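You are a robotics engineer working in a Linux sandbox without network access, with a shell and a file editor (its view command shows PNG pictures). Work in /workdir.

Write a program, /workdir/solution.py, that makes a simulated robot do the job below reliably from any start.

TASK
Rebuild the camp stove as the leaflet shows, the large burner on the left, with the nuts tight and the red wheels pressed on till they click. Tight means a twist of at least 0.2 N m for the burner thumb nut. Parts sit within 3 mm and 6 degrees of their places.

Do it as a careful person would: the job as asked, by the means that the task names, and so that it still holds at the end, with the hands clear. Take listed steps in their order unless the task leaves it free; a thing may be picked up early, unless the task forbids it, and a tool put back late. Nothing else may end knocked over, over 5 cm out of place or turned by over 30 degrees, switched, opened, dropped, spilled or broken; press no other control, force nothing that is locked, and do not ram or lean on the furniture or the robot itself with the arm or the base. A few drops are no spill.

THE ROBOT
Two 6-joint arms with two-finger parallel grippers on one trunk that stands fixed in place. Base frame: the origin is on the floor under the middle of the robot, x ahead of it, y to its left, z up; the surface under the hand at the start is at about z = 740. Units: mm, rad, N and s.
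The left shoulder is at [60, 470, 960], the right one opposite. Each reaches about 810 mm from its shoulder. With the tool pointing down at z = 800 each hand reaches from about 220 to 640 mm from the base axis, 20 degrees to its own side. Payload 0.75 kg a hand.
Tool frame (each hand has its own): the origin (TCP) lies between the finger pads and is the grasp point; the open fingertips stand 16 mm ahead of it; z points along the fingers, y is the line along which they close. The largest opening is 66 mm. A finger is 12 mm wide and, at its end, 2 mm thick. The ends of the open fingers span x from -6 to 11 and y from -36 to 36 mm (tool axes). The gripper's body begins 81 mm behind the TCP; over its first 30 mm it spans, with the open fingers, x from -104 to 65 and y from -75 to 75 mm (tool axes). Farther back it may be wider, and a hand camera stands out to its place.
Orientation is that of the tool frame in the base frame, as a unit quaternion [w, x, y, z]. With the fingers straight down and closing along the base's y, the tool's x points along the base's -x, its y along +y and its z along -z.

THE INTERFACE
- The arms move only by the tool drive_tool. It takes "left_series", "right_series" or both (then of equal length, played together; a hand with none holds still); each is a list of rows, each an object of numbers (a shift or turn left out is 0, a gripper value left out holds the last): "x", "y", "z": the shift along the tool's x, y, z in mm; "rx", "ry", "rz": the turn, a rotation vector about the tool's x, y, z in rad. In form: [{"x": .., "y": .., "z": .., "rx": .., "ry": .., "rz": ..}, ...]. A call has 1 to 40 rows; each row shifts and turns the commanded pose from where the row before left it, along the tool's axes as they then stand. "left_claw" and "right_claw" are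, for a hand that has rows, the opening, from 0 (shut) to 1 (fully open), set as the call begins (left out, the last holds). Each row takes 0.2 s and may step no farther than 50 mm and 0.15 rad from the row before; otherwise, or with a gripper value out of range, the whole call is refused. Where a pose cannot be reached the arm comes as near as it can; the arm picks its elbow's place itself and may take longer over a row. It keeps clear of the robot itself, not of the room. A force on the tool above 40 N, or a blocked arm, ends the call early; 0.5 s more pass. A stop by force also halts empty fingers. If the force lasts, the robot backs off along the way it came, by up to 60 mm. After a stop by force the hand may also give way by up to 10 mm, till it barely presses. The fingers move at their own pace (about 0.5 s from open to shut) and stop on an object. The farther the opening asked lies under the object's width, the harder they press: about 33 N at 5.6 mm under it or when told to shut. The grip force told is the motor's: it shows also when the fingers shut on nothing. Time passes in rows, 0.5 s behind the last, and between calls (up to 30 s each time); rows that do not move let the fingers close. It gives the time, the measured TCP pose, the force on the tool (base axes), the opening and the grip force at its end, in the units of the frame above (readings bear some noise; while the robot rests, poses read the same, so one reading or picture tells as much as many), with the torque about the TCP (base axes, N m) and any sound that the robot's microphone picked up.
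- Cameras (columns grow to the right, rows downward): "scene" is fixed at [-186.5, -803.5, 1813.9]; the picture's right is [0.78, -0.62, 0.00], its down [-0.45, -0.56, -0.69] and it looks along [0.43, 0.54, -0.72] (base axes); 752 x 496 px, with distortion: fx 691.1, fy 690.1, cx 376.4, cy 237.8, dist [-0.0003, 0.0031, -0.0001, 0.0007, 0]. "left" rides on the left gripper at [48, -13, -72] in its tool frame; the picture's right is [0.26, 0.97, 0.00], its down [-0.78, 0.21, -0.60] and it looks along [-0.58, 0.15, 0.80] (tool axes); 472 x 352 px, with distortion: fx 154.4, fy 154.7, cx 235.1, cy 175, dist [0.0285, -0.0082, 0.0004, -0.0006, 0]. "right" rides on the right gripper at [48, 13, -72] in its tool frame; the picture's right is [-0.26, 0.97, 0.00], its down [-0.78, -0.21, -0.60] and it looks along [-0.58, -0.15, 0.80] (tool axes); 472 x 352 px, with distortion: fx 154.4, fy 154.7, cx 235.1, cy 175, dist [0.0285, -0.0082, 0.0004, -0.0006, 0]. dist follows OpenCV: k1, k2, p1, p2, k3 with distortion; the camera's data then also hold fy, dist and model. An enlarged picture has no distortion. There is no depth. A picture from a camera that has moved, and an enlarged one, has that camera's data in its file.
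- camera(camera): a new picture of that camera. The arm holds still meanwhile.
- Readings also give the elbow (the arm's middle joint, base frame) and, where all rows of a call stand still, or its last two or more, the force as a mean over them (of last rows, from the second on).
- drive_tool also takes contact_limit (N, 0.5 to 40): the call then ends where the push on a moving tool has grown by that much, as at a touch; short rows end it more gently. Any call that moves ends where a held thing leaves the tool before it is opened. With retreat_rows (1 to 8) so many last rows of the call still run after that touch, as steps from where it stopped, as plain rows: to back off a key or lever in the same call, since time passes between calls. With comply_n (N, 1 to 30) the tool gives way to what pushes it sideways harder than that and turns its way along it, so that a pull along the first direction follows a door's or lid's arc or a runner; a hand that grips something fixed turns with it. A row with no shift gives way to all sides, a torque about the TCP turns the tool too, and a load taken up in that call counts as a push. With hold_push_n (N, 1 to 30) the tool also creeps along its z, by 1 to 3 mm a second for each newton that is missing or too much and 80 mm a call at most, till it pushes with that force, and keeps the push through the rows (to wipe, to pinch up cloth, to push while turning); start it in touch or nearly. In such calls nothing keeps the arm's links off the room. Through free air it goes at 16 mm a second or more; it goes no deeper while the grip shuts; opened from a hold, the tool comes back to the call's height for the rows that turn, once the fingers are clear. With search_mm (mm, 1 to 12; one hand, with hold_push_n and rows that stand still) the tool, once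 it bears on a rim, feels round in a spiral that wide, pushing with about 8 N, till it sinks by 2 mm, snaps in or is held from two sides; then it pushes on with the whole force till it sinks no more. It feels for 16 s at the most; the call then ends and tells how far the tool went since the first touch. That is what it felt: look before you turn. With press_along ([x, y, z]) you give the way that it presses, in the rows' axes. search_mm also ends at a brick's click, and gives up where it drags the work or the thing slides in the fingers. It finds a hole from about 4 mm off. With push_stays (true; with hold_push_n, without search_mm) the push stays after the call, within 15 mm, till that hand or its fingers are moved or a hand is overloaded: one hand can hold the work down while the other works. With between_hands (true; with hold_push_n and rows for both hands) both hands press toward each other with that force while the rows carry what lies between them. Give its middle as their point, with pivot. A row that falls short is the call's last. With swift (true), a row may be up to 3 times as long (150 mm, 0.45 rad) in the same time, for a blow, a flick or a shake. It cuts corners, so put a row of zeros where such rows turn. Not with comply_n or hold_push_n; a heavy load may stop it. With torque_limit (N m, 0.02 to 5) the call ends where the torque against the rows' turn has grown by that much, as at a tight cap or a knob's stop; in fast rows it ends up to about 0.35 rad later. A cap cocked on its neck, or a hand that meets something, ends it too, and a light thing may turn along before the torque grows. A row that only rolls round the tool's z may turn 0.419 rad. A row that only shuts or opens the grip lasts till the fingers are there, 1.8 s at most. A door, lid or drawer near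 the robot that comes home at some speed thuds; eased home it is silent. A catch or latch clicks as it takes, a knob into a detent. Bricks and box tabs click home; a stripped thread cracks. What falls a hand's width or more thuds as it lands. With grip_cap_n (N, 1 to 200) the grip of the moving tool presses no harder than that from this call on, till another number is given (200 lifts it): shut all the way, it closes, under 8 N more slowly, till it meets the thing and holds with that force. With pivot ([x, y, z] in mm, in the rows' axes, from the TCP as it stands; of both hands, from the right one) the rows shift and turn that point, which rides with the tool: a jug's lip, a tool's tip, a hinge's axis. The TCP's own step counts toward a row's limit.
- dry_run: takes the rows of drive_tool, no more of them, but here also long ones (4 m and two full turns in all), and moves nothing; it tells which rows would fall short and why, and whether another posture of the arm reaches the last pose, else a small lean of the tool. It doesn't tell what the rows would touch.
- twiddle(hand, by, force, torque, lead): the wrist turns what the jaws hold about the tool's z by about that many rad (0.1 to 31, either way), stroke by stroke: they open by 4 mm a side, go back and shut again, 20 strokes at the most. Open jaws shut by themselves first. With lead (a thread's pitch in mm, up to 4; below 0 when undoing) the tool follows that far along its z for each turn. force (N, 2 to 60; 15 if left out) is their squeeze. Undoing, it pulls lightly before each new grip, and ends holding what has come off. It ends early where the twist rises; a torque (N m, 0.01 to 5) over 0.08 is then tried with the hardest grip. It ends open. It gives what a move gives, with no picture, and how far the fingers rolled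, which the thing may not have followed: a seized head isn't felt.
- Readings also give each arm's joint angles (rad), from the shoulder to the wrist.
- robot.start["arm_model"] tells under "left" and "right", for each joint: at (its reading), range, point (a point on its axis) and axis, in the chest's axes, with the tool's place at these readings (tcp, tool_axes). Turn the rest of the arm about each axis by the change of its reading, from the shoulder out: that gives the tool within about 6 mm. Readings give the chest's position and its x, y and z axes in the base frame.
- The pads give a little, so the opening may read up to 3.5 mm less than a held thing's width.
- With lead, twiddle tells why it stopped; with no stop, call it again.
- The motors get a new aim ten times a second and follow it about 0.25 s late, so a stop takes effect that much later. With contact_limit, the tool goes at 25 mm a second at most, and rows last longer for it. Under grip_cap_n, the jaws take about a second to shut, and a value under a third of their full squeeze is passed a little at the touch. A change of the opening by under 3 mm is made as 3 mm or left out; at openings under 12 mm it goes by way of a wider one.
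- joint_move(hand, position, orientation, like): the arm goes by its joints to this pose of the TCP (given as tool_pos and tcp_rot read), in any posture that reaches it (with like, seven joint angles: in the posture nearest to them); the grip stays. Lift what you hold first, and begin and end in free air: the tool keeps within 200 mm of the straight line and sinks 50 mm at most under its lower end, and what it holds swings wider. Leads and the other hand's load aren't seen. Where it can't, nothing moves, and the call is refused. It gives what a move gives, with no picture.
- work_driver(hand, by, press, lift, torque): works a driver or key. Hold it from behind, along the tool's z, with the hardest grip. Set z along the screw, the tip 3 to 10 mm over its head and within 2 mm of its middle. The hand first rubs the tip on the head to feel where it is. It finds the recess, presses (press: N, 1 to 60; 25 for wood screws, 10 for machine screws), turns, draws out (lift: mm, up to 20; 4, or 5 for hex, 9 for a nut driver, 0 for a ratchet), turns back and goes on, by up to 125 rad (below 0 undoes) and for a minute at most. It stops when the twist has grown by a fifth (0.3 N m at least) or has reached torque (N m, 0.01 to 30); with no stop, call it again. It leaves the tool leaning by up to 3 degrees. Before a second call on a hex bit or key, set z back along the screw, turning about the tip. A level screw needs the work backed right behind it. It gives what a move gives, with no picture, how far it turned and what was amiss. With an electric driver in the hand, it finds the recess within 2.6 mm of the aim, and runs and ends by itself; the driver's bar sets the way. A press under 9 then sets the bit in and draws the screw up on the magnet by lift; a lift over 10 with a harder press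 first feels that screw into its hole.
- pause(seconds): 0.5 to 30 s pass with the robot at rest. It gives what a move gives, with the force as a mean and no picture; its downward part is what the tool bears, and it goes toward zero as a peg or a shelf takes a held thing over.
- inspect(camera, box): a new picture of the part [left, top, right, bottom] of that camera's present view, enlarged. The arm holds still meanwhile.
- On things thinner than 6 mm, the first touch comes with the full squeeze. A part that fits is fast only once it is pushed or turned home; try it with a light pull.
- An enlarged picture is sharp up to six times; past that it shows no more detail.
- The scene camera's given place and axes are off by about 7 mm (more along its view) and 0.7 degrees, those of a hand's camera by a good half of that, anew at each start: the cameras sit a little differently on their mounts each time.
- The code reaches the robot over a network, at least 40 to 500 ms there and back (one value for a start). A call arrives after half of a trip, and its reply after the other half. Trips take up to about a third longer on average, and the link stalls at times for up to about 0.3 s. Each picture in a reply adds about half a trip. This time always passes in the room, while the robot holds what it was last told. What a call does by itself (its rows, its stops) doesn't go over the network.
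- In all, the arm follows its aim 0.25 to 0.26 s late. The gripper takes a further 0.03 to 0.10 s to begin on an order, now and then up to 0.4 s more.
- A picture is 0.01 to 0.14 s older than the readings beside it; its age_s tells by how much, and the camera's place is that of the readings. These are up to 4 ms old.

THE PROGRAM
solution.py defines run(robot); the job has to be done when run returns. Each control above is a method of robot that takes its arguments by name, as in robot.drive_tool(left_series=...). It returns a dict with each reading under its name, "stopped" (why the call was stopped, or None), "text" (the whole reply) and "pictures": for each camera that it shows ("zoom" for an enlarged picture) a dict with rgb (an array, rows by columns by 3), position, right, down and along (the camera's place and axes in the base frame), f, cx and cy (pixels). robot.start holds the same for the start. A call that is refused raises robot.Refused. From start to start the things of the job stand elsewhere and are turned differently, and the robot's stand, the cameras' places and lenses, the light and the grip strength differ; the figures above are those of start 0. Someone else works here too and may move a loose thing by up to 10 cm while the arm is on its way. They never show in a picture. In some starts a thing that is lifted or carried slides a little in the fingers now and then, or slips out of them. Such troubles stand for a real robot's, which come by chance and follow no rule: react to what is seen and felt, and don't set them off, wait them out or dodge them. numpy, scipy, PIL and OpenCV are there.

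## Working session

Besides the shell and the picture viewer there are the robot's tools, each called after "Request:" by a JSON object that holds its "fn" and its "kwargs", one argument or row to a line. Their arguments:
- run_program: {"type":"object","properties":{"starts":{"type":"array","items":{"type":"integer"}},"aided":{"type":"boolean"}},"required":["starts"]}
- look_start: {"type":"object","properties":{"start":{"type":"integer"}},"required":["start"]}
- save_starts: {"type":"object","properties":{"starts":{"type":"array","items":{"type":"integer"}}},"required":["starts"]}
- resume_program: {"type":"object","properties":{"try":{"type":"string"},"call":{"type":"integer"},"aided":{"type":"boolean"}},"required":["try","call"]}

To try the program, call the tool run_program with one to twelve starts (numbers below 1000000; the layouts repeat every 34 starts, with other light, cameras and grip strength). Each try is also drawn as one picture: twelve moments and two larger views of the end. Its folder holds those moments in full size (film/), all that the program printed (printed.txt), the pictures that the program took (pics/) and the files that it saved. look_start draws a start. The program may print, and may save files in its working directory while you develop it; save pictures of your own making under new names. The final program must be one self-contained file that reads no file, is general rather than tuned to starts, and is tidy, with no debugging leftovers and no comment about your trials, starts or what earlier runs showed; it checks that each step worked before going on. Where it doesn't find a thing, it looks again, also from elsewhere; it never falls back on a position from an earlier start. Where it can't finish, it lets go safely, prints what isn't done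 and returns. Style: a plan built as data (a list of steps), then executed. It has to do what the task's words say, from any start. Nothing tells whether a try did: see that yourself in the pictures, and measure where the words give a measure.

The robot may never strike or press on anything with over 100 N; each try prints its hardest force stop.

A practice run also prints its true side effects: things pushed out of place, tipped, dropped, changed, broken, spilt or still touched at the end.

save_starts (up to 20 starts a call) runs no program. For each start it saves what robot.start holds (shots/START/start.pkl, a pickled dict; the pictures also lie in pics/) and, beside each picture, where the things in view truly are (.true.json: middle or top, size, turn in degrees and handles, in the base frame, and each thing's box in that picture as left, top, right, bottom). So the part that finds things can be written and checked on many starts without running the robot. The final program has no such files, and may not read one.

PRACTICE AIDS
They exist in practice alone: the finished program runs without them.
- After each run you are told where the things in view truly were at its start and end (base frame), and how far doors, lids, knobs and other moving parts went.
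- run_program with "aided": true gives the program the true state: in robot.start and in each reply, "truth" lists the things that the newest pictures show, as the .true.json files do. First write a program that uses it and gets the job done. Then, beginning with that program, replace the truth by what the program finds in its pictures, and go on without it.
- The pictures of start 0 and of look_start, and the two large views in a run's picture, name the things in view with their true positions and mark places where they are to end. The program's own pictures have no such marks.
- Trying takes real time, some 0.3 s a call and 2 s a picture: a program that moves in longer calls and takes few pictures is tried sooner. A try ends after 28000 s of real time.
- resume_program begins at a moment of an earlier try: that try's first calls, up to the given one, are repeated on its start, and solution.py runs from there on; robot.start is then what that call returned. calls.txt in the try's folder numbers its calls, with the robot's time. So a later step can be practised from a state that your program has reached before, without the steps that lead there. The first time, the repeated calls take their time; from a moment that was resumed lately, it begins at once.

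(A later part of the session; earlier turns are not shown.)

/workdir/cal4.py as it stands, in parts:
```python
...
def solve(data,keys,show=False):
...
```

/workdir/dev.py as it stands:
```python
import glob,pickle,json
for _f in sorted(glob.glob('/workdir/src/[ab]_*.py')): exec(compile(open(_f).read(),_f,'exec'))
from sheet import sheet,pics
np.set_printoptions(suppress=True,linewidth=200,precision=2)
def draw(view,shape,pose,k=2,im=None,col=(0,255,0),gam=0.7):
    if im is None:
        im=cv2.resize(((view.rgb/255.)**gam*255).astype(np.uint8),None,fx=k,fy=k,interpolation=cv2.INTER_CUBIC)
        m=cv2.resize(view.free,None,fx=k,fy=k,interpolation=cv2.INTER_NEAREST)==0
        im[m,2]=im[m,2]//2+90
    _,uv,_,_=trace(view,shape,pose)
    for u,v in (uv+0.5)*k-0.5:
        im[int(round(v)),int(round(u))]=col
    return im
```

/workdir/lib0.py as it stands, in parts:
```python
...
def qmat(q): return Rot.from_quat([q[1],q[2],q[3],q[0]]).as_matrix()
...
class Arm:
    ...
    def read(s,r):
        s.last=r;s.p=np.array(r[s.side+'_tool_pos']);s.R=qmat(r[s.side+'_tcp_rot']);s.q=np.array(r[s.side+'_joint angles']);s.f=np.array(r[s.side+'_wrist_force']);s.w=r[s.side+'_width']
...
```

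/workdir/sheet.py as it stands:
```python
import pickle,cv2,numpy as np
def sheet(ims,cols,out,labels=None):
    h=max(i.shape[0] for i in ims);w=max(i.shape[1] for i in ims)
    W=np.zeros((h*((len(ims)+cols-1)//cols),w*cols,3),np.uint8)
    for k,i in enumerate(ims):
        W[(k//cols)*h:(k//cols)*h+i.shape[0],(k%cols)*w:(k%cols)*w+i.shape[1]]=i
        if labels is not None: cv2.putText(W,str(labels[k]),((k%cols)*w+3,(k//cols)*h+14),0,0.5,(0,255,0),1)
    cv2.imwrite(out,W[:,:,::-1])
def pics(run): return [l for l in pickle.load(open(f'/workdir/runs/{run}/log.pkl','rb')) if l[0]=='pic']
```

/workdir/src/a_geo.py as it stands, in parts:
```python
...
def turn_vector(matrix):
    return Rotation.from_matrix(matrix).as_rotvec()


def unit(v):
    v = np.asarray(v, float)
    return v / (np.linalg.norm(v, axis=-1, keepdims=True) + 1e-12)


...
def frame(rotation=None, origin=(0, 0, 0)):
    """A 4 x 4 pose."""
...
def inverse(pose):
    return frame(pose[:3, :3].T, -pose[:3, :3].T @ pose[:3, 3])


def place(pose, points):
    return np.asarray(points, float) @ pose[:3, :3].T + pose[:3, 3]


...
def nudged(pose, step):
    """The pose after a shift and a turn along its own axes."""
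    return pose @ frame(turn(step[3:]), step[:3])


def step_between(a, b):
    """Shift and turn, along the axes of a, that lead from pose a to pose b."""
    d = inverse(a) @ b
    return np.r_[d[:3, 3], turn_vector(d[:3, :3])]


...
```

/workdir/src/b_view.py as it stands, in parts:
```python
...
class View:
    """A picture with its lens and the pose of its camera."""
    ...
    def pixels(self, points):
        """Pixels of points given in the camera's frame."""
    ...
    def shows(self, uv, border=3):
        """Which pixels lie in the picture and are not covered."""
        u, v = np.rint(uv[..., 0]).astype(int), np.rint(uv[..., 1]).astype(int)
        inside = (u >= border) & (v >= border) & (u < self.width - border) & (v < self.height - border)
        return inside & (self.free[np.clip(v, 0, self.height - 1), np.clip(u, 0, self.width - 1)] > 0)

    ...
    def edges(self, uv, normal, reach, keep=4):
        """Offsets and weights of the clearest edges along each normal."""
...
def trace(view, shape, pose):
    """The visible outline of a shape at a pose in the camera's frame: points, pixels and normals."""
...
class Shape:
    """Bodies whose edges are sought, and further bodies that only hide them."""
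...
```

View /tmp/a.png

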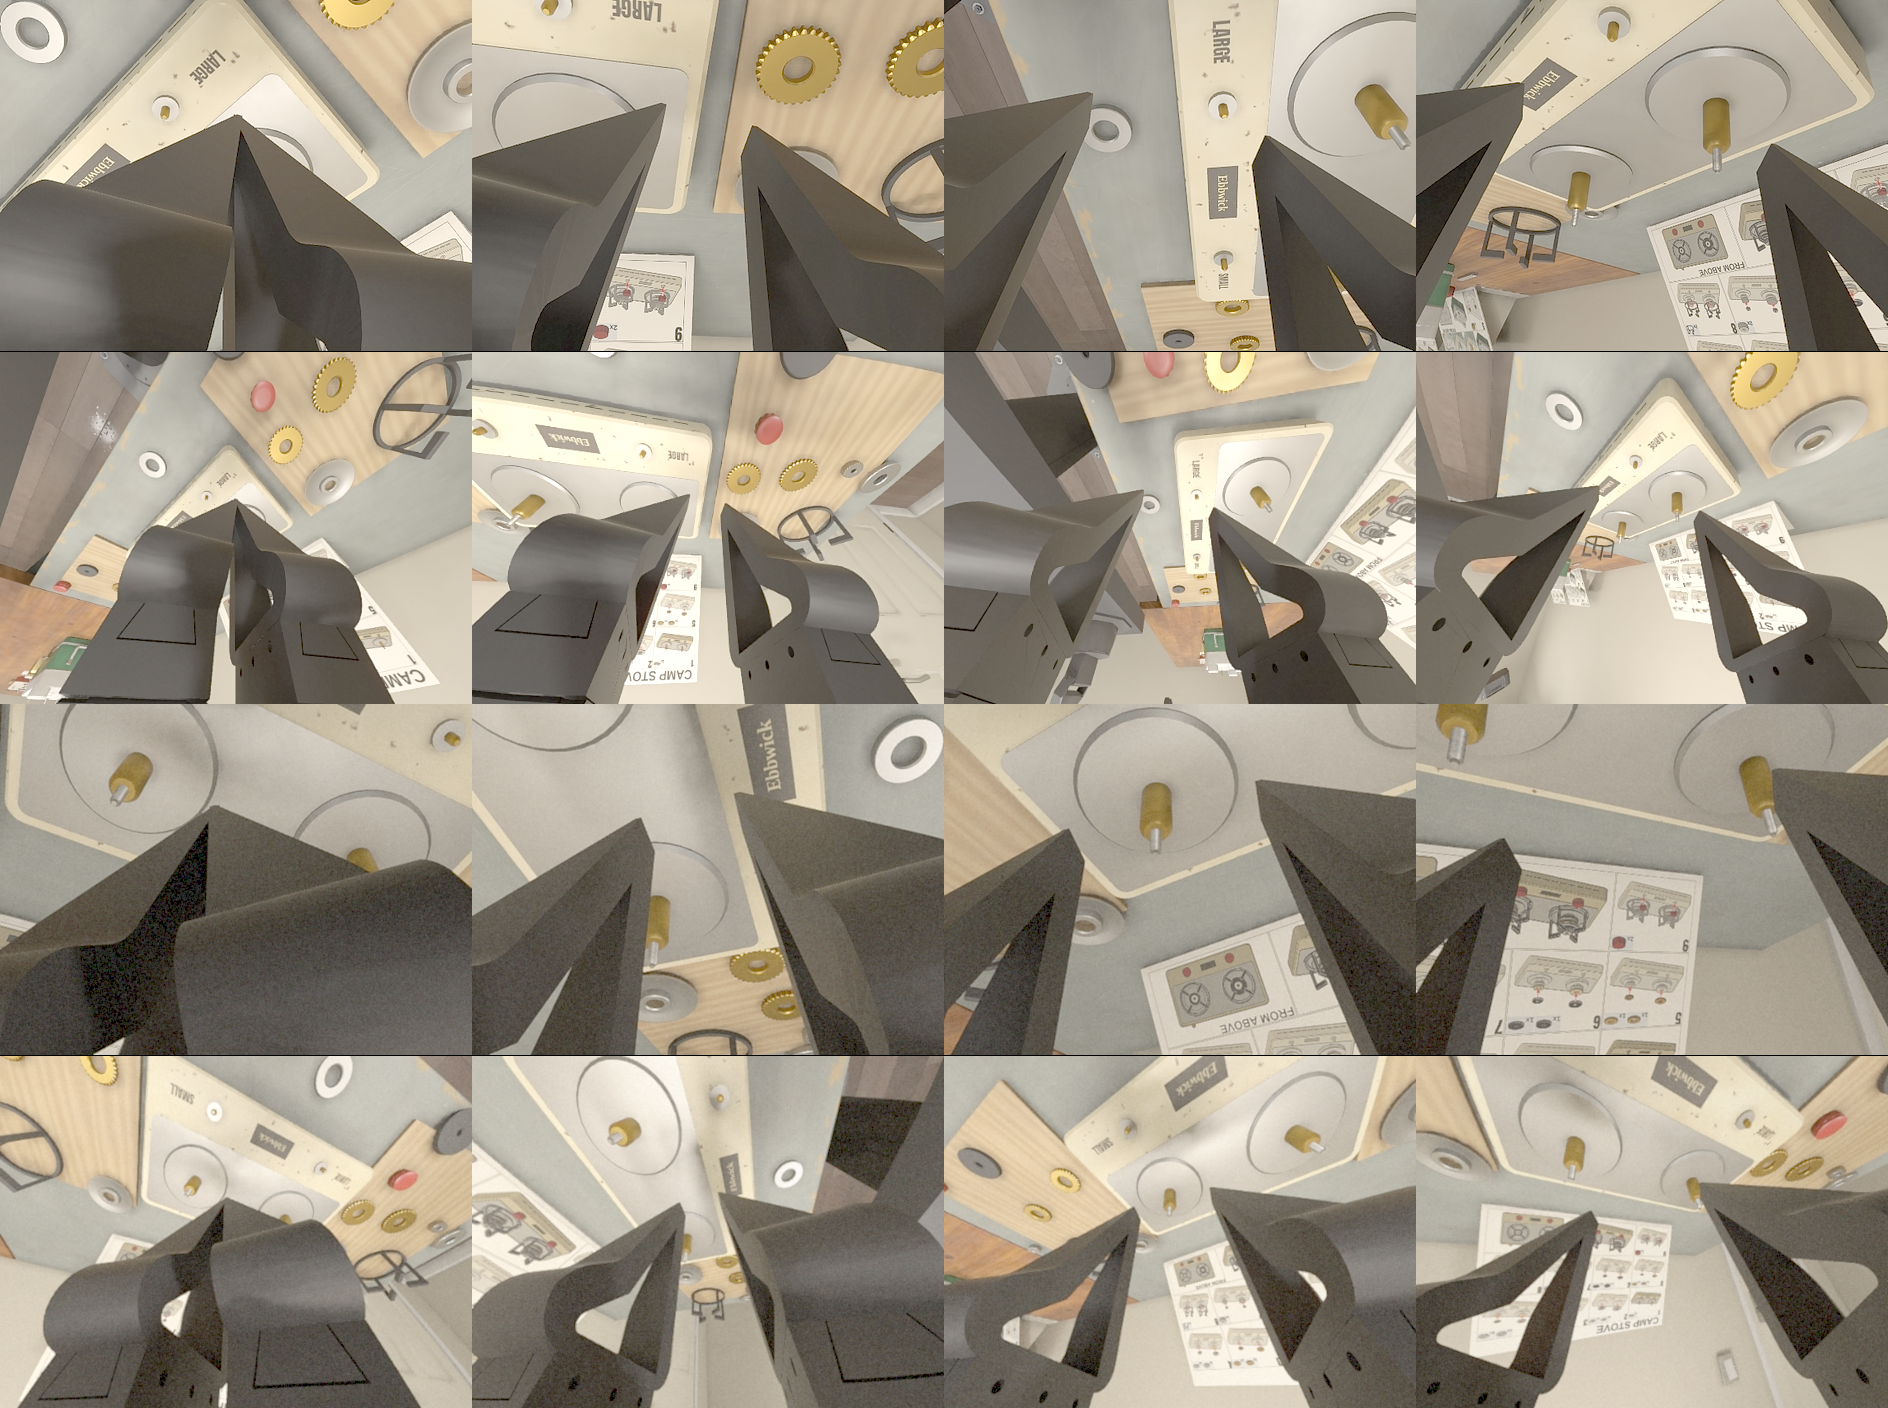

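```bash
cd /workdir && cat > fing.py <<'E'
from dev import *
import glob
def fshape(D,w):
    g=type('o',(),D);seg=[]
    for s in (-1,1):
        h=w/2+g.dw
        P=lambda x,y,z:(x,s*(h+y),z)
        seg+=[(P(g.xa,0,g.zt),P(g.xb,0,g.zt2)),(P(g.xa2,0,14),P(g.xu,0,-25)),(P(g.xb2,0,14),P(g.xl,0,-25)),(P(g.xa3,g.th,14),P(g.xo,g.yo,-20))]
    return seg
class FL(Lines):
    def __init__(s,seg,counts,weights):
        rows=[];W=[]
        for (a,b),count,w in zip(np.array(seg,float),counts,weights):
            along=(np.arange(count)[:,None]+.5)/count
            rows.append(np.c_[a+along*(b-a),np.tile(unit(b-a),(count,1))]);W+=[w]*count
        s.rows=np.vstack(rows);s.W=np.array(W)
    def curves(s,eye): return s.rows[:,:3],s.rows[:,3:],s.W
def mk(D,w): return Shape([FL(fshape(D,w),[6,14,14,14]*2,[1,.5,1,1]*2)])
D=dict(dw=0,xa=6,xb=-6,zt=16,zt2=16,xa2=6.5,xu=19,xb2=-6.3,xl=-13,xa3=6.5,th=2.5,xo=17,yo=16)
G=[]
for run in sorted(glob.glob('runs/009_*')):
    L=[l for l in pics(run[5:]) if l[2]=='finger']
    for side in ('left','right'):
        V=[]
        for l in L:
            if l[1]==side and l[7]>10:
                v=View(l[3]);v.B=inverse(v.told)@frame(l[5],l[4]);v.w=l[7];V.append(v)
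        G.append(V)
def system(V,X,D,keys,sig):
    Js=[];ws=[];bs=[];sc=[]
    for v in V:
        P,Tn,W=mk(D,v.w).bodies[0].curves(0);T=v.B@X
        uv=v.pixels(place(T,P));m=v.shows(uv);al=unit(v.pixels(place(T,P+.05*Tn))-uv)[m];N=al[:,::-1]*[1,-1];uv=uv[m]
        off,cl=v.edges(uv,N,2.5*sig+1);pr=np.array([.1,.1,.1,.001,.001,.001])
        J=[((v.pixels(place(nudged(T,st),P[m]))-uv)*N).sum(1)/st.sum() for st in np.diag(pr)]
        J+=[((v.pixels(place(T,mk({**D,k:D[k]+.01},v.w).bodies[0].curves(0)[0][m]))-uv)*N).sum(1)/.01 for k in keys]
        pull=cl**3*np.exp(-.5*(off/sig)**2);sh=W[m,None]*pull/(pull.sum(1,keepdims=True)+.1)/(2*sig*sig)
        Js.append(np.stack(J,1));ws.append(sh.sum(1));bs.append((sh*off).sum(1));sc.append(pull.max(1).mean())
    J=np.vstack(Js);w=np.concatenate(ws);b=np.concatenate(bs)
    return (J.T*w)@J,J.T@b,np.mean(sc)
pri=np.diag(1/np.array([2.5,2.5,2.5,.005,.005,.005])**2)
XS=[]
for V in G:
    best=None
    for dx in (-3,0,3):
      for dy in (-3,0,3):
        X=frame(None,[dx,dy,0])
        for sig in (8,6,4,3,2):
            H,g,sc=system(V,X,D,[],sig);X=nudged(X,np.linalg.solve(H+pri,g-pri@step_between(np.eye(4),X)))
        if best is None or sc>best[0]:best=(sc,X)
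    XS.append(best[1])
keys=list(D);D0=dict(D);n=len(keys)
for sig in (6,6,5,4,4,3,3,2,2,1.5,1.5,1,1,1,.8,.8,.8):
    dp=np.array([.1 if k in('dw',) else 1.0 if k in('zt',) else 3 for k in keys])
    HH=np.diag(1/dp**2);gg=-np.array([D[k]-D0[k] for k in keys])/dp**2;back=[];S=[]
    for V,X in zip(G,XS):
        H,g,sc=system(V,X,D,keys,sig);S.append(sc);A=np.linalg.inv(H[:6,:6]+pri);gp=g[:6]-pri@step_between(np.eye(4),X);B=H[:6,6:]
        HH+=H[6:,6:]-B.T@A@B;gg+=g[6:]-B.T@A@gp;back.append((A,B,gp))
    d=np.linalg.solve(HH,gg)
    for k,x in zip(keys,d):D[k]+=x
    XS=[nudged(X,A@(gp-B@d)) for X,(A,B,gp) in zip(XS,back)]
print({k:round(float(x),2) for k,x in D.items()});print(np.round(S,2))
E=np.array([step_between(np.eye(4),X) for X in XS]);print(np.c_[E[:,:3],np.degrees(E[:,3:])].T);print(E.mean(0),E.std(0))
def dr(v,X):
    im=cv2.resize(((v.rgb/255.)**.45*255).astype(np.uint8),None,fx=1,fy=1)
    for u in trace(v,mk(D,v.w),v.B@X)[1]: cv2.circle(im,tuple(np.rint(u).astype(int)),1,(0,255,0),-1)
    return im
sheet([dr(v,X) for V,X in list(zip(G,XS))[:4] for v in V],4,'/tmp/a.png')
pickle.dump((D,XS),open('/tmp/fing.pkl','wb'))
E
time python3 fing.py
```

```text
{'dw': 0.49, 'xa': -1.47, 'xb': -2.01, 'zt': 16.28, 'zt2': 14.67, 'xa2': 9.44, 'xu': 22.3, 'xb2': -2.04, 'xl': -8.31, 'xa3': 9.09, 'th': 1.29, 'xo': 16.32, 'yo': 14.98}
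[0.31 0.37 0.37 0.37 0.3  0.35 0.3  0.34 0.3  0.49 0.37 0.36 0.31 0.45 0.38 0.42 0.32 0.37 0.26 0.36]
[[ 3.81  2.22 -3.62  0.09  1.34 -8.68  1.4  -0.54  0.94  4.85  3.35 -0.6  -1.83 -0.8  -3.26  3.67  2.99  5.68  0.36 -1.94]
 [ 2.   -0.68 -0.78 -4.77  2.9  -0.28 -1.89  1.18 -5.07 -0.99 -0.84 -2.34  1.65  1.01 -1.67 -1.52 -4.63  2.73  2.01 -2.89]
 [ 5.   -3.72  1.15 -1.24 -1.8   0.69 -0.22  0.31  1.7  -2.15 -2.61  2.07  3.41  1.16  3.78 -2.55  0.87 -6.06  0.42  0.67]
 [-0.68  0.5  -0.41  0.82 -0.09  0.43 -0.13  0.75 -0.21  0.83 -0.73  0.57 -1.26  0.14 -0.63  1.16 -1.18  0.69 -0.9   0.51]
 [-0.03 -0.22 -0.17  0.43 -0.04  0.05 -0.2  -0.24 -0.    0.29  0.07  0.2   0.32 -0.02 -0.12  0.12  0.03  0.2  -0.05 -0.65]
 [ 0.37  0.05  0.65 -0.09 -0.18  0.1   0.15 -0.43  0.28 -0.35  0.26  0.48  0.36 -0.16 -0.18  0.23  0.76 -0.03  0.01  0.25]]
[ 0.47 -0.74  0.04  0.   -0.    0.  ] [3.29 2.38 2.61 0.01 0.   0.01]
real	0m10.713s
user	0m10.568s
sys	0m0.256s
```

View /tmp/a.png

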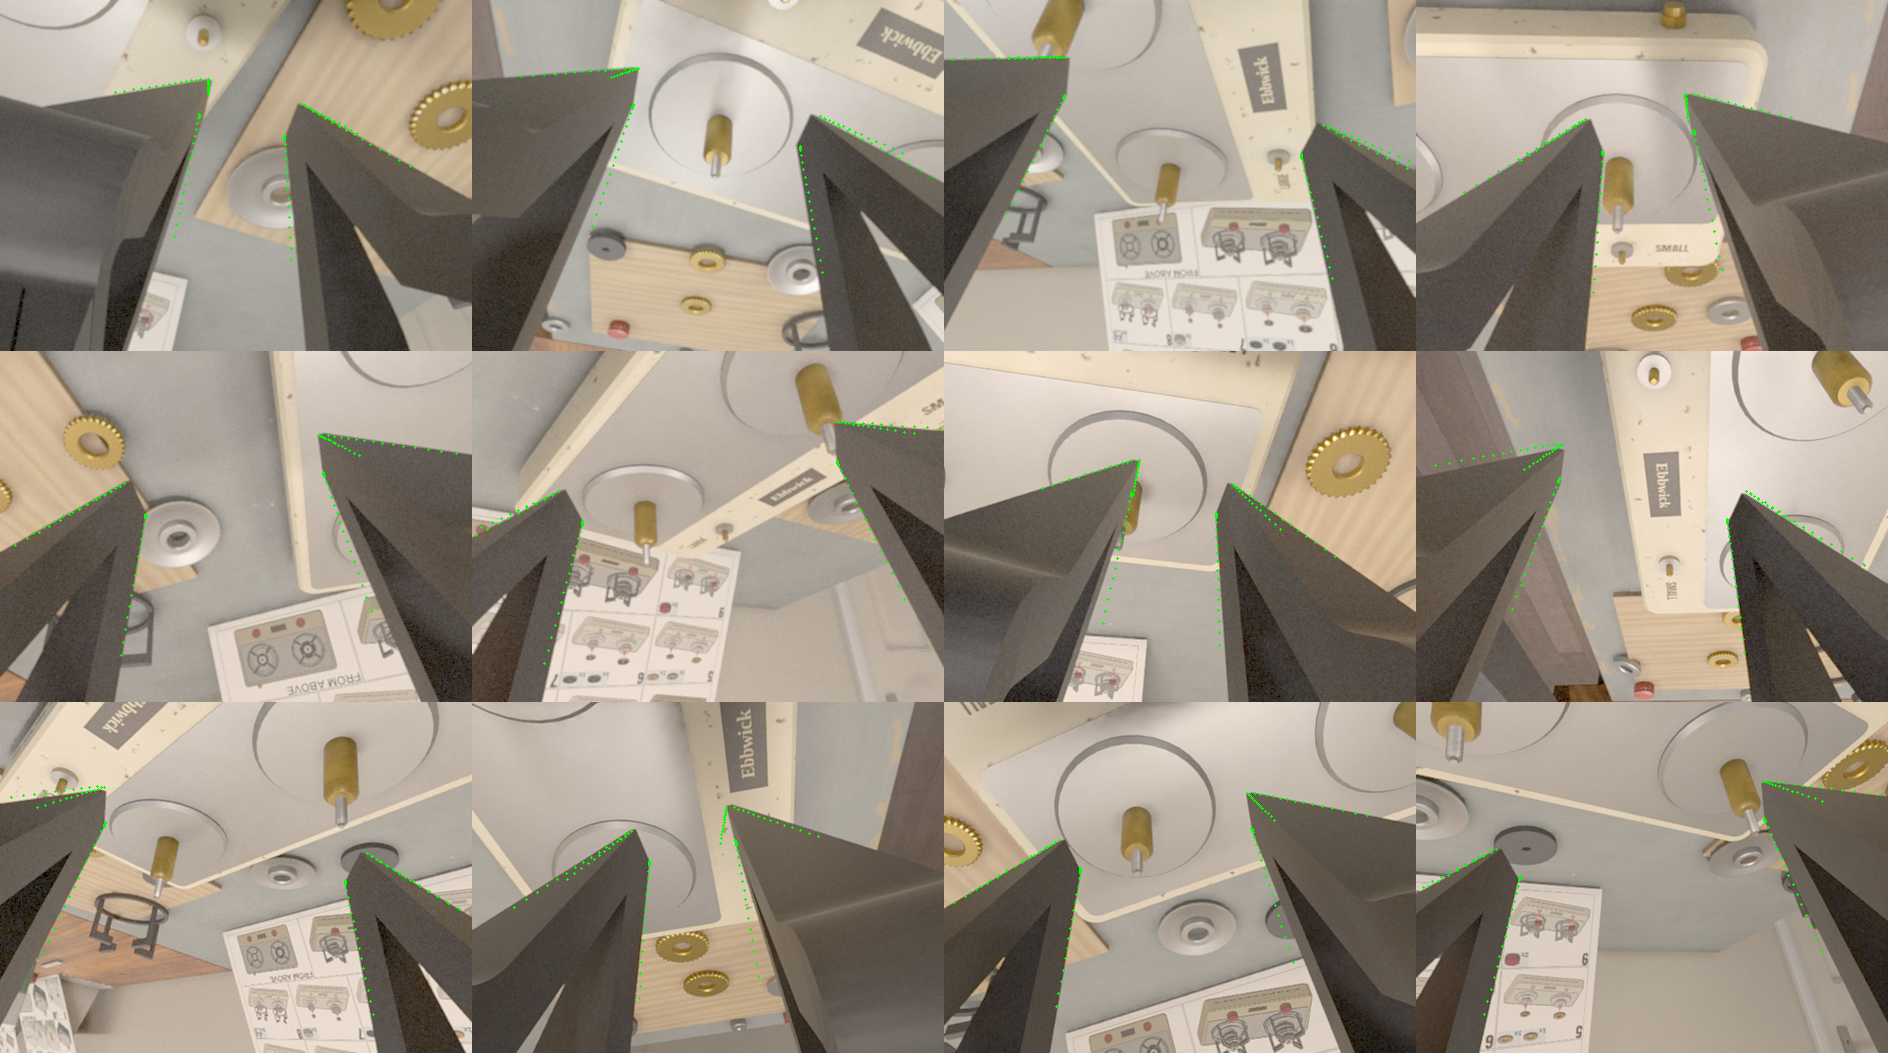

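```bash
cd /workdir && cat > /tmp/l.py <<'E'
import sys;sys.path.insert(0,'/workdir')
from dev import *
ims=[]
for run in ['009_start10']:
  L=[l for l in pics(run) if l[2]=='finger']
  for l in [L[1],L[3],L[5],L[7]]:
    v=View(l[3]);B=inverse(v.told)@frame(l[5],l[4])
    for s in (-1,1):
        u=v.pixels(place(B,[[2,s*l[7]/2,14]]))[0].astype(int)
        im=cv2.copyMakeBorder(l[3]['rgb'],80,80,80,80,0)[u[1]+80-45:u[1]+80+65,u[0]+80-55:u[0]+80+55]
        ims.append(cv2.resize(((im/255.)**.45*255).astype(np.uint8),None,fx=4,fy=4,interpolation=cv2.INTER_CUBIC))
sheet(ims,4,'/tmp/a.png')
E
python3 /tmp/l.py
```

```text
(no output)
```

View /tmp/a.png

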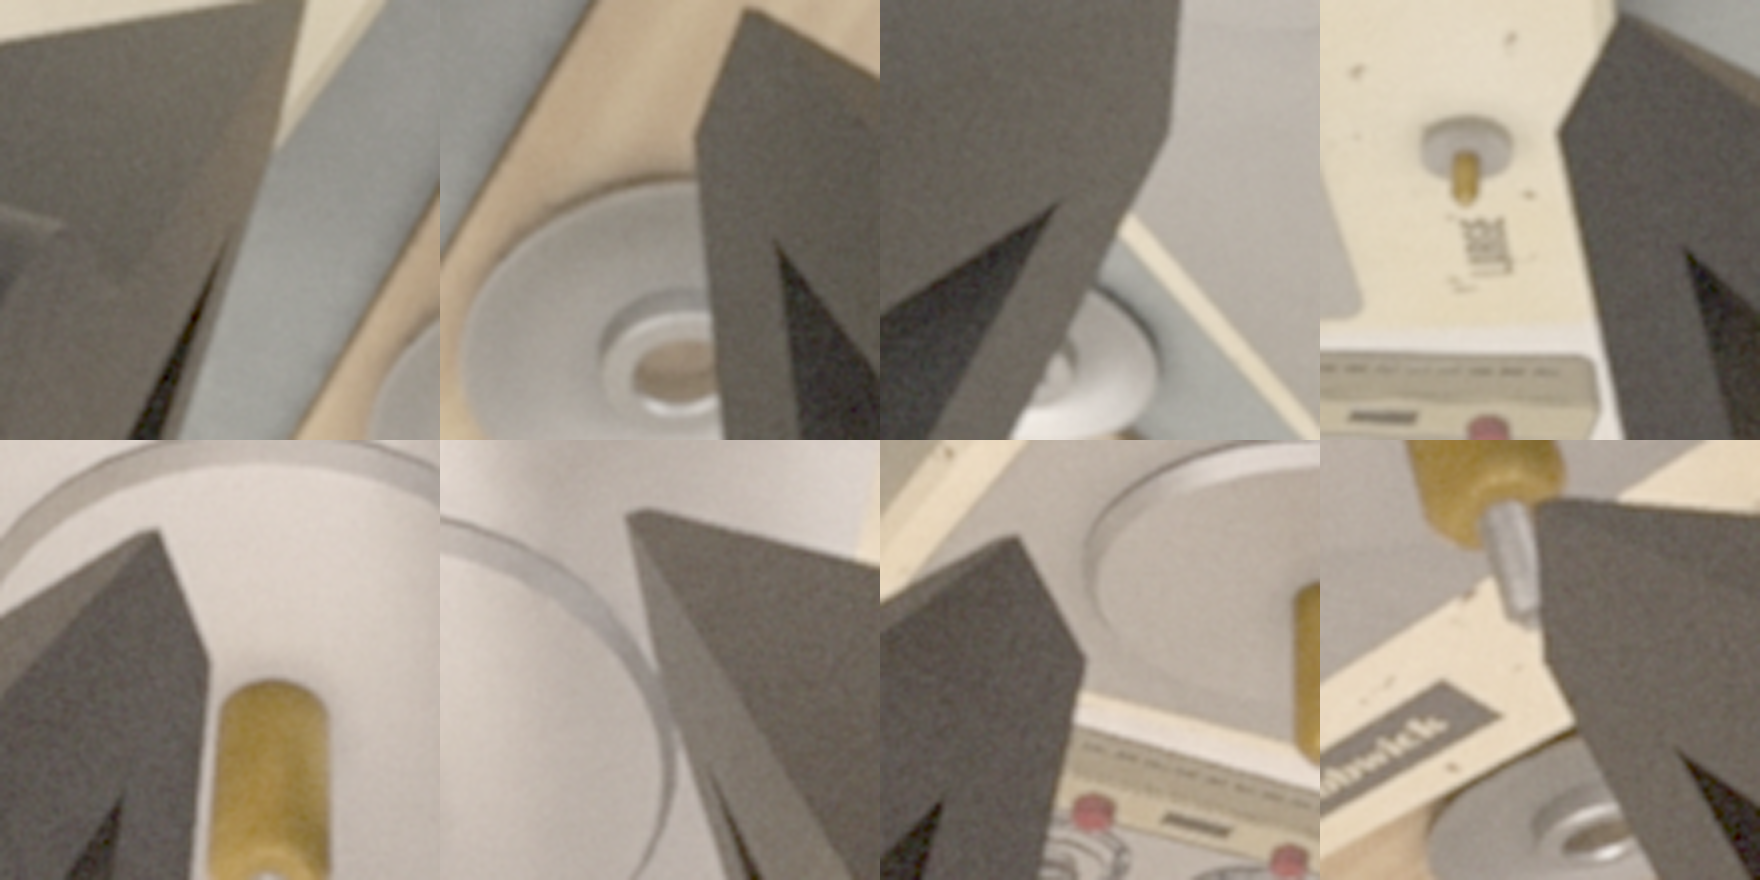

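```bash
cd /workdir && python3 - <<'E'
s=open('fing.py').read()
s=s.replace("seg+=[(P(g.xa,0,g.zt),P(g.xb,0,g.zt2)),(P(g.xa2,0,14),P(g.xu,0,-25)),(P(g.xb2,0,14),P(g.xl,0,-25)),(P(g.xa3,g.th,14),P(g.xo,g.yo,-20))]",
"seg+=[(P(g.xa,0,g.zt),P(g.xb,g.yb,g.zt2)),(P(g.xa,0,g.zt),P(g.xu,g.yu,-25)),(P(g.xb,g.yb,g.zt2),P(g.xl,g.yl,-25)),(P(g.xa,g.th,g.zt),P(g.xo,g.yo,-20))]")
s=s.replace("D=dict(dw=0,xa=6,xb=-6,zt=16,zt2=16,xa2=6.5,xu=19,xb2=-6.3,xl=-13,xa3=6.5,th=2.5,xo=17,yo=16)","D=dict(dw=0,xa=9,xb=-2,yb=0,zt=16,zt2=16,xu=22,yu=1.5,xl=-8,yl=1.5,th=1,xo=17,yo=15)")
s=s.replace(".1 if k in('dw',)",".5 if k in('dw',)").replace("for sig in (6,6,5,4,4,3,3,2,2,1.5,1.5,1,1,1,.8,.8,.8):","for sig in (6,6,5,4,4,3,3,2,2,6,5,4,4,3,3,2,2,1.5,1.5,1,1,1,.8,.8,.8):")
open('fing.py','w').write(s)
E
time python3 fing.py
```

```text
{'dw': 0.58, 'xa': 9.55, 'xb': -0.46, 'yb': -0.36, 'zt': 16.05, 'zt2': 14.87, 'xu': 17.2, 'yu': 19.84, 'xl': -14.8, 'yl': 3.67, 'th': 0.24, 'xo': 16.11, 'yo': 17.71}
[0.47 0.54 0.5  0.56 0.46 0.49 0.39 0.53 0.37 0.68 0.35 0.58 0.42 0.73 0.49 0.55 0.31 0.46 0.46 0.58]
[[ 2.95  1.19 -4.85 -0.72  0.2  -9.79  0.4  -1.24  0.66  3.99  2.59 -1.23 -3.1  -1.74 -4.2   2.82  2.7   4.82  0.25 -2.98]
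 [ 2.28 -0.91 -0.67 -4.92  2.88 -0.29 -1.86  0.91 -4.61 -1.56 -0.7  -2.84  2.61  1.03 -1.08 -2.   -4.09  2.46  2.62 -3.25]
 [ 5.47 -3.31  1.35 -1.02 -0.52  1.21  1.13 -0.6   0.43 -1.66 -2.13  1.77  5.43  1.41  3.99 -2.22  1.79 -5.59 -0.29  1.1 ]
 [-0.12 -0.16 -0.02  0.32 -0.27  0.71  0.2   0.29 -0.65 -0.27 -0.27 -0.47 -0.31  0.17  0.47  0.28  0.46 -0.04  0.35  0.09]
 [-0.4   0.35 -0.12 -0.15 -0.16 -0.04  0.09 -0.11 -0.05  0.05  0.62 -0.13  0.14  0.02  0.2   0.18 -0.45  0.41 -0.05 -0.37]
 [ 0.45  0.03  0.09  0.06 -0.32  0.28 -0.3  -0.25  0.29 -0.61 -0.25  0.03  0.69  0.1   0.31 -0.12  0.63 -0.08  0.13 -0.02]]
[-0.36 -0.7   0.39  0.    0.    0.  ] [3.4  2.44 2.67 0.01 0.   0.01]
real	0m11.374s
user	0m11.395s
sys	0m0.180s
```

View /tmp/a.png

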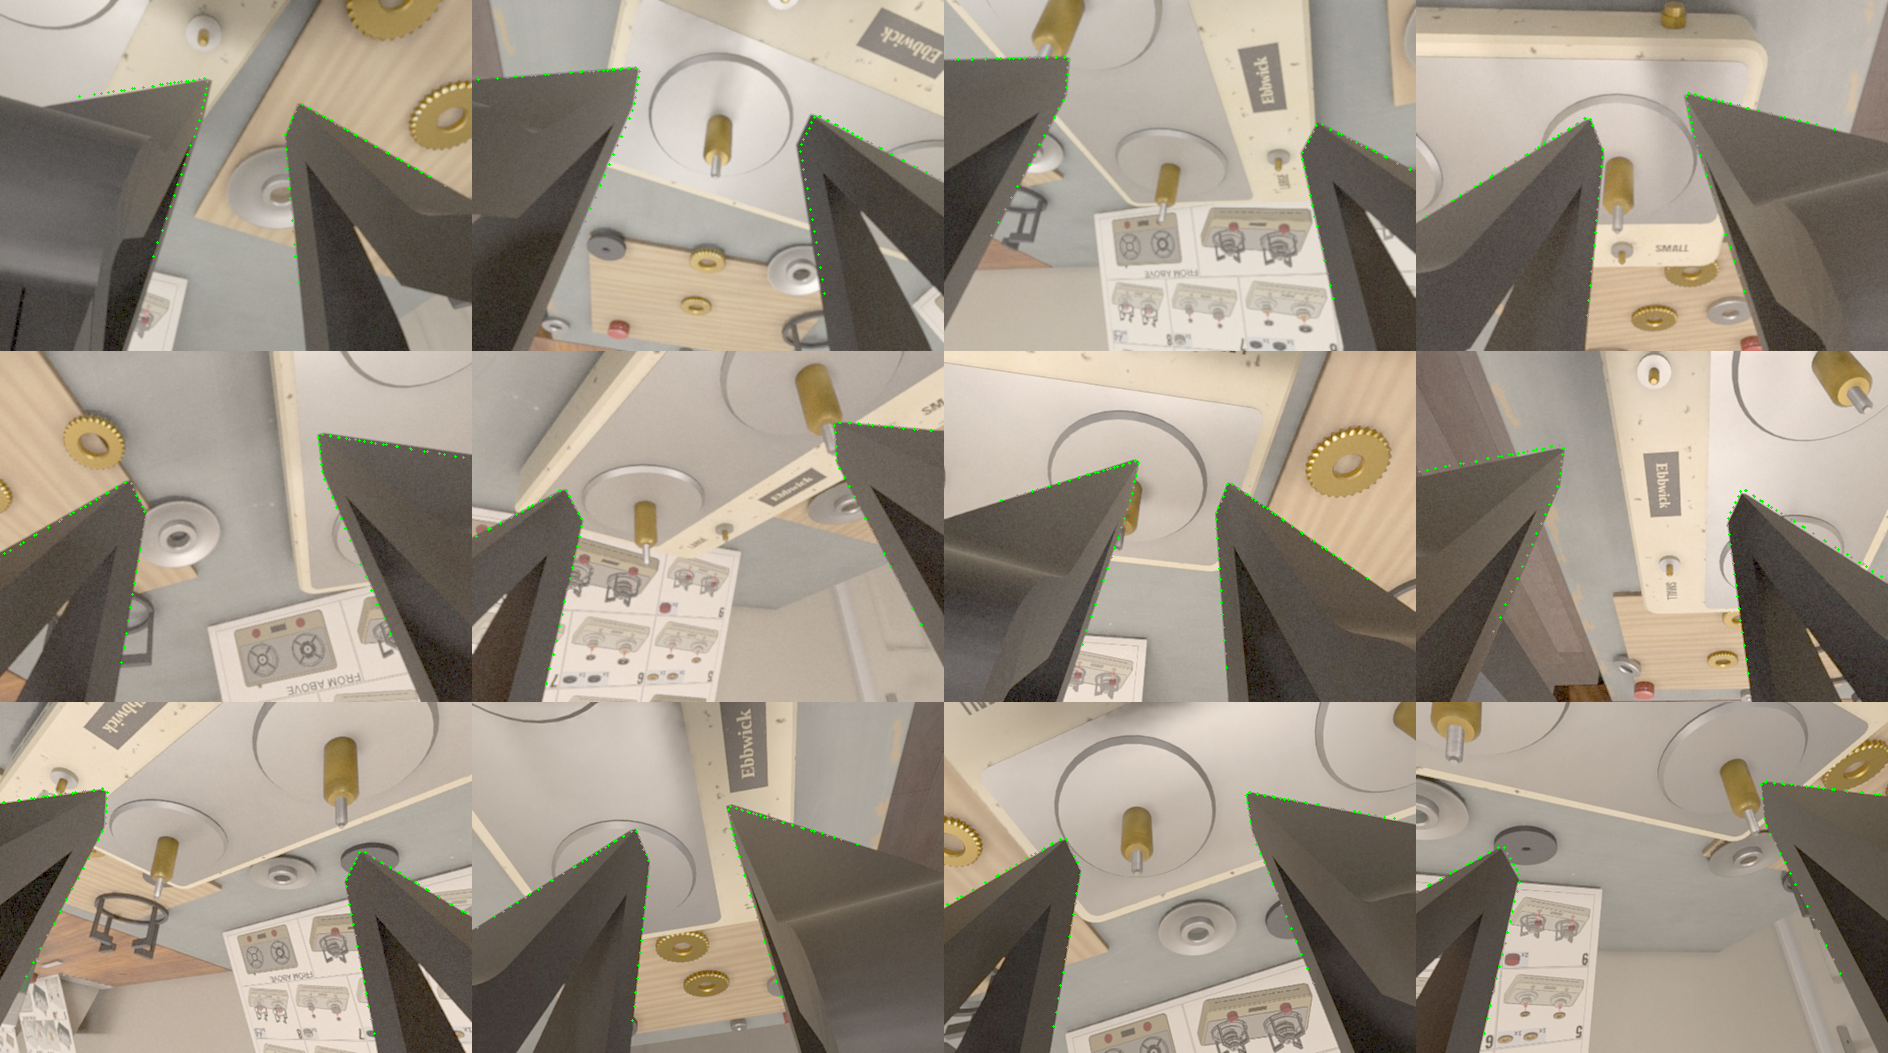

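```bash
cd /workdir && python3 - <<'E'
s=open('fing.py').read()
s=s.replace("g=type('o',(),D);seg=[]\n    for s in (-1,1):","seg=[]\n    for s in (-1,1):\n        g=type('o',(),{k[:-1]:x for k,x in D.items() if k[-1]=='-+'[s>0]})")
s=s.replace(",(P(g.xa,0,g.zt),P(g.xu,g.yu,-25))","").replace("[6,14,14,14]*2,[1,.5,1,1]*2","[6,14,14]*2,[1,1,1]*2")
s=s.replace("D=dict(dw=0,xa=9,xb=-2,yb=0,zt=16,zt2=16,xu=22,yu=1.5,xl=-8,yl=1.5,th=1,xo=17,yo=15)","D={k+c:x for c in '-+' for k,x in dict(dw=0.3,xa=9.5,xb=-1,yb=0,zt=16,zt2=15.5,xl=-14.8,yl=3.6,th=1,xo=16,yo=17).items()}")
s=s.replace("k in('dw',)","k[:-1] in('dw',)").replace("k in('zt',)","k[:-1] in('zt',)")
s+='''
for V,X in zip(G,XS):
    o=[]
    for v in V:
        H,g,sc=system([v],X,D,[],1.5);d=np.linalg.solve(H[:2,:2]+1e-3*np.eye(2),g[:2]);o+=[sc,*d]
    print(np.round(o,2))
'''
open('fing.py','w').write(s)
E
time python3 fing.py
```

```text
{'dw-': 0.36, 'xa-': 9.28, 'xb-': -0.42, 'yb-': -0.13, 'zt-': 15.12, 'zt2-': 14.79, 'xl-': -15.49, 'yl-': 4.31, 'th-': 2.0, 'xo-': 16.04, 'yo-': 18.17, 'dw+': 0.01, 'xa+': 8.98, 'xb+': -0.75, 'yb+': -0.04, 'zt+': 15.75, 'zt2+': 15.64, 'xl+': -15.34, 'yl+': 4.01, 'th+': 2.43, 'xo+': 16.03, 'yo+': 18.24}
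[0.45 0.54 0.55 0.67 0.39 0.55 0.44 0.54 0.32 0.68 0.34 0.6  0.43 0.77 0.56 0.57 0.33 0.45 0.44 0.58]
[[ 3.23  1.45 -4.48 -0.4   0.59 -9.57  0.84 -0.97  1.    4.19  2.93 -1.01 -2.33 -1.48 -3.84  3.05  3.16  5.05  0.59 -2.78]
 [ 2.68 -0.62 -0.48 -4.58  3.07  0.01 -1.68  1.19 -4.23 -1.19 -0.43 -2.55  2.52  1.33 -0.84 -1.7  -3.82  2.77  2.78 -2.96]
 [ 5.1  -3.8   0.5  -1.86 -1.36  0.63  0.63 -1.18 -0.17 -2.19 -2.75  1.16  3.44  0.76  3.14 -2.73  1.03 -6.14 -1.03  0.56]
 [-0.06 -0.19  0.04  0.41 -0.18  0.54  0.27  0.24 -0.43 -0.19 -0.14 -0.55  0.04  0.14  0.63  0.11  0.58 -0.12  0.37 -0.05]
 [-0.23  0.31 -0.1  -0.04 -0.08  0.01  0.02 -0.02  0.02  0.04  0.29 -0.15  0.04  0.04  0.23  0.15 -0.4   0.37 -0.05 -0.45]
 [ 0.55  0.12  0.08  0.26 -0.31  0.41 -0.31 -0.12  0.44 -0.26 -0.39  0.12  0.81  0.24  0.38 -0.    0.53  0.02  0.06  0.13]]
[-0.04 -0.44 -0.31  0.    0.    0.  ] [3.39 2.4  2.55 0.01 0.   0.01]
[ 0.63 -0.2   0.16  0.36 -0.14 -0.63  0.77  0.07  0.01]
[ 0.67 -0.26 -0.1   0.59  0.4   0.1   0.82  0.05 -0.01]
[ 0.77  0.08 -0.07  0.37 -0.68  0.35  0.79 -0.09 -0.03]
[ 0.79  0.24  0.07  0.83 -0.17  0.05  0.77 -0.04 -0.1 ]
[ 0.74  0.01 -0.08  0.25 -0.2   0.54  0.51  0.03  0.07]
[ 0.71  0.06  0.23  0.63 -0.37 -0.16  0.79  0.11 -0.11]
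[ 0.34 -0.62 -0.26  0.51  0.48 -0.    0.81 -0.09  0.08]
[ 0.78 -0.08  0.02  0.27  0.23  0.6   0.77  0.06 -0.03]
[ 0.32  0.1   0.27  0.35 -0.11 -0.47  0.76 -0.03  0.07]
[ 0.73 -0.08 -0.11  0.78  0.04  0.06  0.86  0.1   0.03]
[ 0.4  -0.32 -0.4   0.14  0.44  0.44  0.83  0.08  0.04]
[ 0.66  0.22 -0.14  0.78 -0.16  0.1   0.83  0.04  0.08]
[ 0.68  0.23  0.06  0.42 -0.62  0.24  0.75 -0.11 -0.18]
[ 0.78 -0.01  0.05  0.86 -0.03 -0.08  0.8   0.06  0.03]
[ 0.62  0.4   0.08  0.7  -0.24 -0.09  0.85  0.09 -0.08]
[ 0.49 -0.19  0.34  0.8   0.07 -0.08  0.77  0.06 -0.07]
[ 0.43  0.2   0.44  0.33 -0.71 -0.13  0.61 -0.26 -0.17]
[ 0.62 -0.21  0.17  0.34  0.32 -0.35  0.8   0.11  0.01]
[ 0.67  0.07  0.2   0.41 -0.42 -0.33  0.75  0.04 -0.06]
[ 0.68 -0.16  0.15  0.7   0.18 -0.23  0.82 -0.02  0.11]
real	0m13.342s
user	0m13.348s
sys	0m0.196s
```

```bash
cd /workdir && cat > /tmp/l.py <<'E'
import sys;sys.path.insert(0,'/workdir')
from dev import *
np.set_printoptions(precision=4)
L=pics('009_start12')
print(L[0][3].keys(),L[1][3].keys())
for l in L[:3]+L[12:24]:
    v=View(l[3]);M=inverse(frame(l[5],l[4]))@v.told
    if v.f[0]<160: raw=v;print(l[2],'mount',M[:3,3],turn_vector(M[:3,:3]),v.f,v.middle,l[3].get('age_s'));continue
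    d=inverse(raw.told)@v.told
    print('   ',l[2],v.f,v.middle,v.rgb.shape,d[:3,3],turn_vector(d[:3,:3]),raw.pixels(d[:3,2]), 'right in raw',d[:3,0])
E
python3 /tmp/l.py; head -30 runs/009_start12/calls.txt | cut -c1-200
```

```text
dict_keys(['position', 'right', 'down', 'along', 'f', 'cx', 'cy', 'fy', 'dist', 'model', 'age_s', 'rgb']) dict_keys(['position', 'right', 'down', 'along', 'f', 'cx', 'cy', 'age_s', 'rgb'])
survey mount [ 47.36   -13.9478 -72.6528] [-0.5438 -0.4195  1.2653] [154.4 154.7] [235.1 175. ] 0.023
    survey [370.3 370.3] [447.7 407. ] (351, 472, 3) [-0.3161  0.955   0.2194] [-0.0001 -0.0006  0.0006] [235.0104 175.0156] right in raw [1.     0.0006 0.0006]
    survey [368.9 368.9] [ 19.3 406.9] (351, 472, 3) [-0.419   1.0929  0.2   ] [-0.0002 -0.0007  0.0007] [234.9932 175.037 ] right in raw [1.     0.0007 0.0007]
cal mount [ 47.5607 -13.3749 -71.8275] [-0.5459 -0.4185  1.2637] [154.4 154.7] [235.1 175. ] 0.021
    cal [313. 313.] [233.8 343.7] (351, 472, 3) [-0.1527  0.044   0.1573] [-0.0012 -0.0003 -0.0001] [235.0516 175.1914] right in raw [ 1.     -0.0001  0.0003]
    finger [384.3 384.3] [235.9 185.1] (351, 472, 3) [-0.2288 -0.0233  0.3565] [-0.0009 -0.0003  0.    ] [235.0597 175.1365] right in raw [1.     0.     0.0003]
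cal mount [ 48.5064 -13.3835 -72.1461] [-0.5426 -0.4186  1.2647] [154.4 154.7] [235.1 175. ] 0.039
    cal [313. 313.] [233.8 343.7] (351, 472, 3) [ 0.0966  0.0842 -0.0598] [-0.0001 -0.     -0.    ] [235.0943 175.0107] right in raw [ 1. -0.  0.]
    finger [384.3 384.3] [235.9 185.1] (351, 472, 3) [ 0.0966  0.0842 -0.0598] [-0.0001 -0.0001 -0.    ] [235.0853 175.0205] right in raw [ 1.     -0.      0.0001]
cal mount [ 47.7353 -13.0849 -72.0384] [-0.5457 -0.4191  1.264 ] [154.4 154.7] [235.1 175. ] 0.051
    cal [313. 313.] [233.8 343.7] (351, 472, 3) [0. 0. 0.] [-0.0001  0.      0.    ] [235.1052 175.011 ] right in raw [ 1.  0. -0.]
    finger [384.3 384.3] [235.9 185.1] (351, 472, 3) [0.004  0.0703 0.071 ] [-0.0001  0.0001  0.    ] [235.1132 175.0218] right in raw [ 1.      0.     -0.0001]
cal mount [ 48.2252 -13.2661 -71.6925] [-0.5445 -0.4207  1.2632] [154.4 154.7] [235.1 175. ] 0.045
    cal [313. 313.] [233.8 343.7] (351, 472, 3) [-0.0121  0.0887 -0.0446] [-0.0001 -0.     -0.    ] [235.0991 175.0153] right in raw [ 1. -0.  0.]
    finger [384.3 384.3] [235.9 185.1] (351, 472, 3) [-0.0121  0.0887 -0.0446] [-0.0001 -0.     -0.    ] [235.0934 175.017 ] right in raw [ 1. -0.  0.]
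1 2.6 s drive_tool
2 4.1 s drive_tool
3 5.4 s drive_tool
4 5.6 s camera
5 5.9 s inspect
6 6.1 s inspect
7 7.5 s drive_tool
8 7.7 s camera
9 8.0 s inspect
10 8.2 s inspect
11 10.4 s drive_tool
12 10.6 s camera
13 10.9 s inspect
14 11.2 s inspect
15 12.7 s drive_tool
16 12.9 s camera
17 13.2 s inspect
18 13.5 s inspect
19 15.6 s drive_tool
20 16.7 s drive_tool
21 16.9 s camera
22 17.2 s inspect
23 17.5 s inspect
24 19.9 s drive_tool
25 21.0 s drive_tool
26 21.2 s camera
27 21.5 s inspect
28 21.8 s inspect
29 25.8 s drive_tool
30 26.9 s drive_tool
```

```bash
cd /workdir && cat > /tmp/l.py <<'E'
import sys;sys.path.insert(0,'/workdir')
from dev import *
from lib0 import qmat
np.set_printoptions(precision=5)
for side in ('left','right'):
    E=[];K=[]
    for s in range(34):
        st=pickle.load(open(f'shots/{s}/start.pkl','rb'))
        M=inverse(frame(qmat(st[side+'_tcp_rot']),st[side+'_tool_pos']))@View(st['pictures'][side]).told
        E.append(np.r_[M[:3,3],turn_vector(M[:3,:3])]);K.append(np.r_[st['chest position'],turn_vector(np.array(st['chest axes']).T)])
    print(side,np.mean(E,0),np.std(E,0))
print(np.mean(K,0),np.std(K,0))
print(st['arm_model']['left'])
E
python3 /tmp/l.py
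```

```text
left [ 48.37918 -12.9078  -71.90298  -0.5439   -0.41837   1.26417] [0.67641 0.64565 0.15178 0.00099 0.00129 0.00108]
right [ 48.37264  12.73247 -72.60686  -0.44808  -0.58243   1.75928] [0.35052 0.30168 0.1729  0.00138 0.00132 0.00111]
[ -0.02353  -0.01471 959.97647   0.        0.        0.00007] [0.09094 0.09435 0.10307 0.      0.      0.00015]
{'at': [1.08018, 0.46007, 0.0, 0.97145, 0.00017, 1.72508, 1.07774], 'range': [[-3.05433, 3.05433], [-1.81514, 1.22173], [0.0, 0.0], [0.03491, 3.10669], [-3.05433, 3.05433], [-1.8326, 2.19911], [-3.05433, 3.05433]], 'point': [[60.0, 470.0, -48.1], [60.0, 470.0, 0.0], [60.0, 470.0, 0.0], [147.9, 305.4, 242.3], [241.3, 130.7, 270.1], [287.9, 43.4, 284.0], [287.2, 44.8, 179.2]], 'axis': [[0.0, 0.0, -1.0], [0.882, 0.4712, 0.0], [0.0, 0.0, 0.0], [0.882, 0.4712, 0.0], [-0.4667, 0.8735, -0.1387], [0.882, 0.4712, -0.0002], [0.0073, -0.0132, 0.9999]], 'slides': [False, False, False, False, False, False, False], 'tcp': [286.6, 46.0, 84.2], 'tool_axes': [[-1.0, 0.0015, 0.0065], [0.0016, 0.9999, 0.0132], [-0.0065, 0.0132, -0.9999]]}
```

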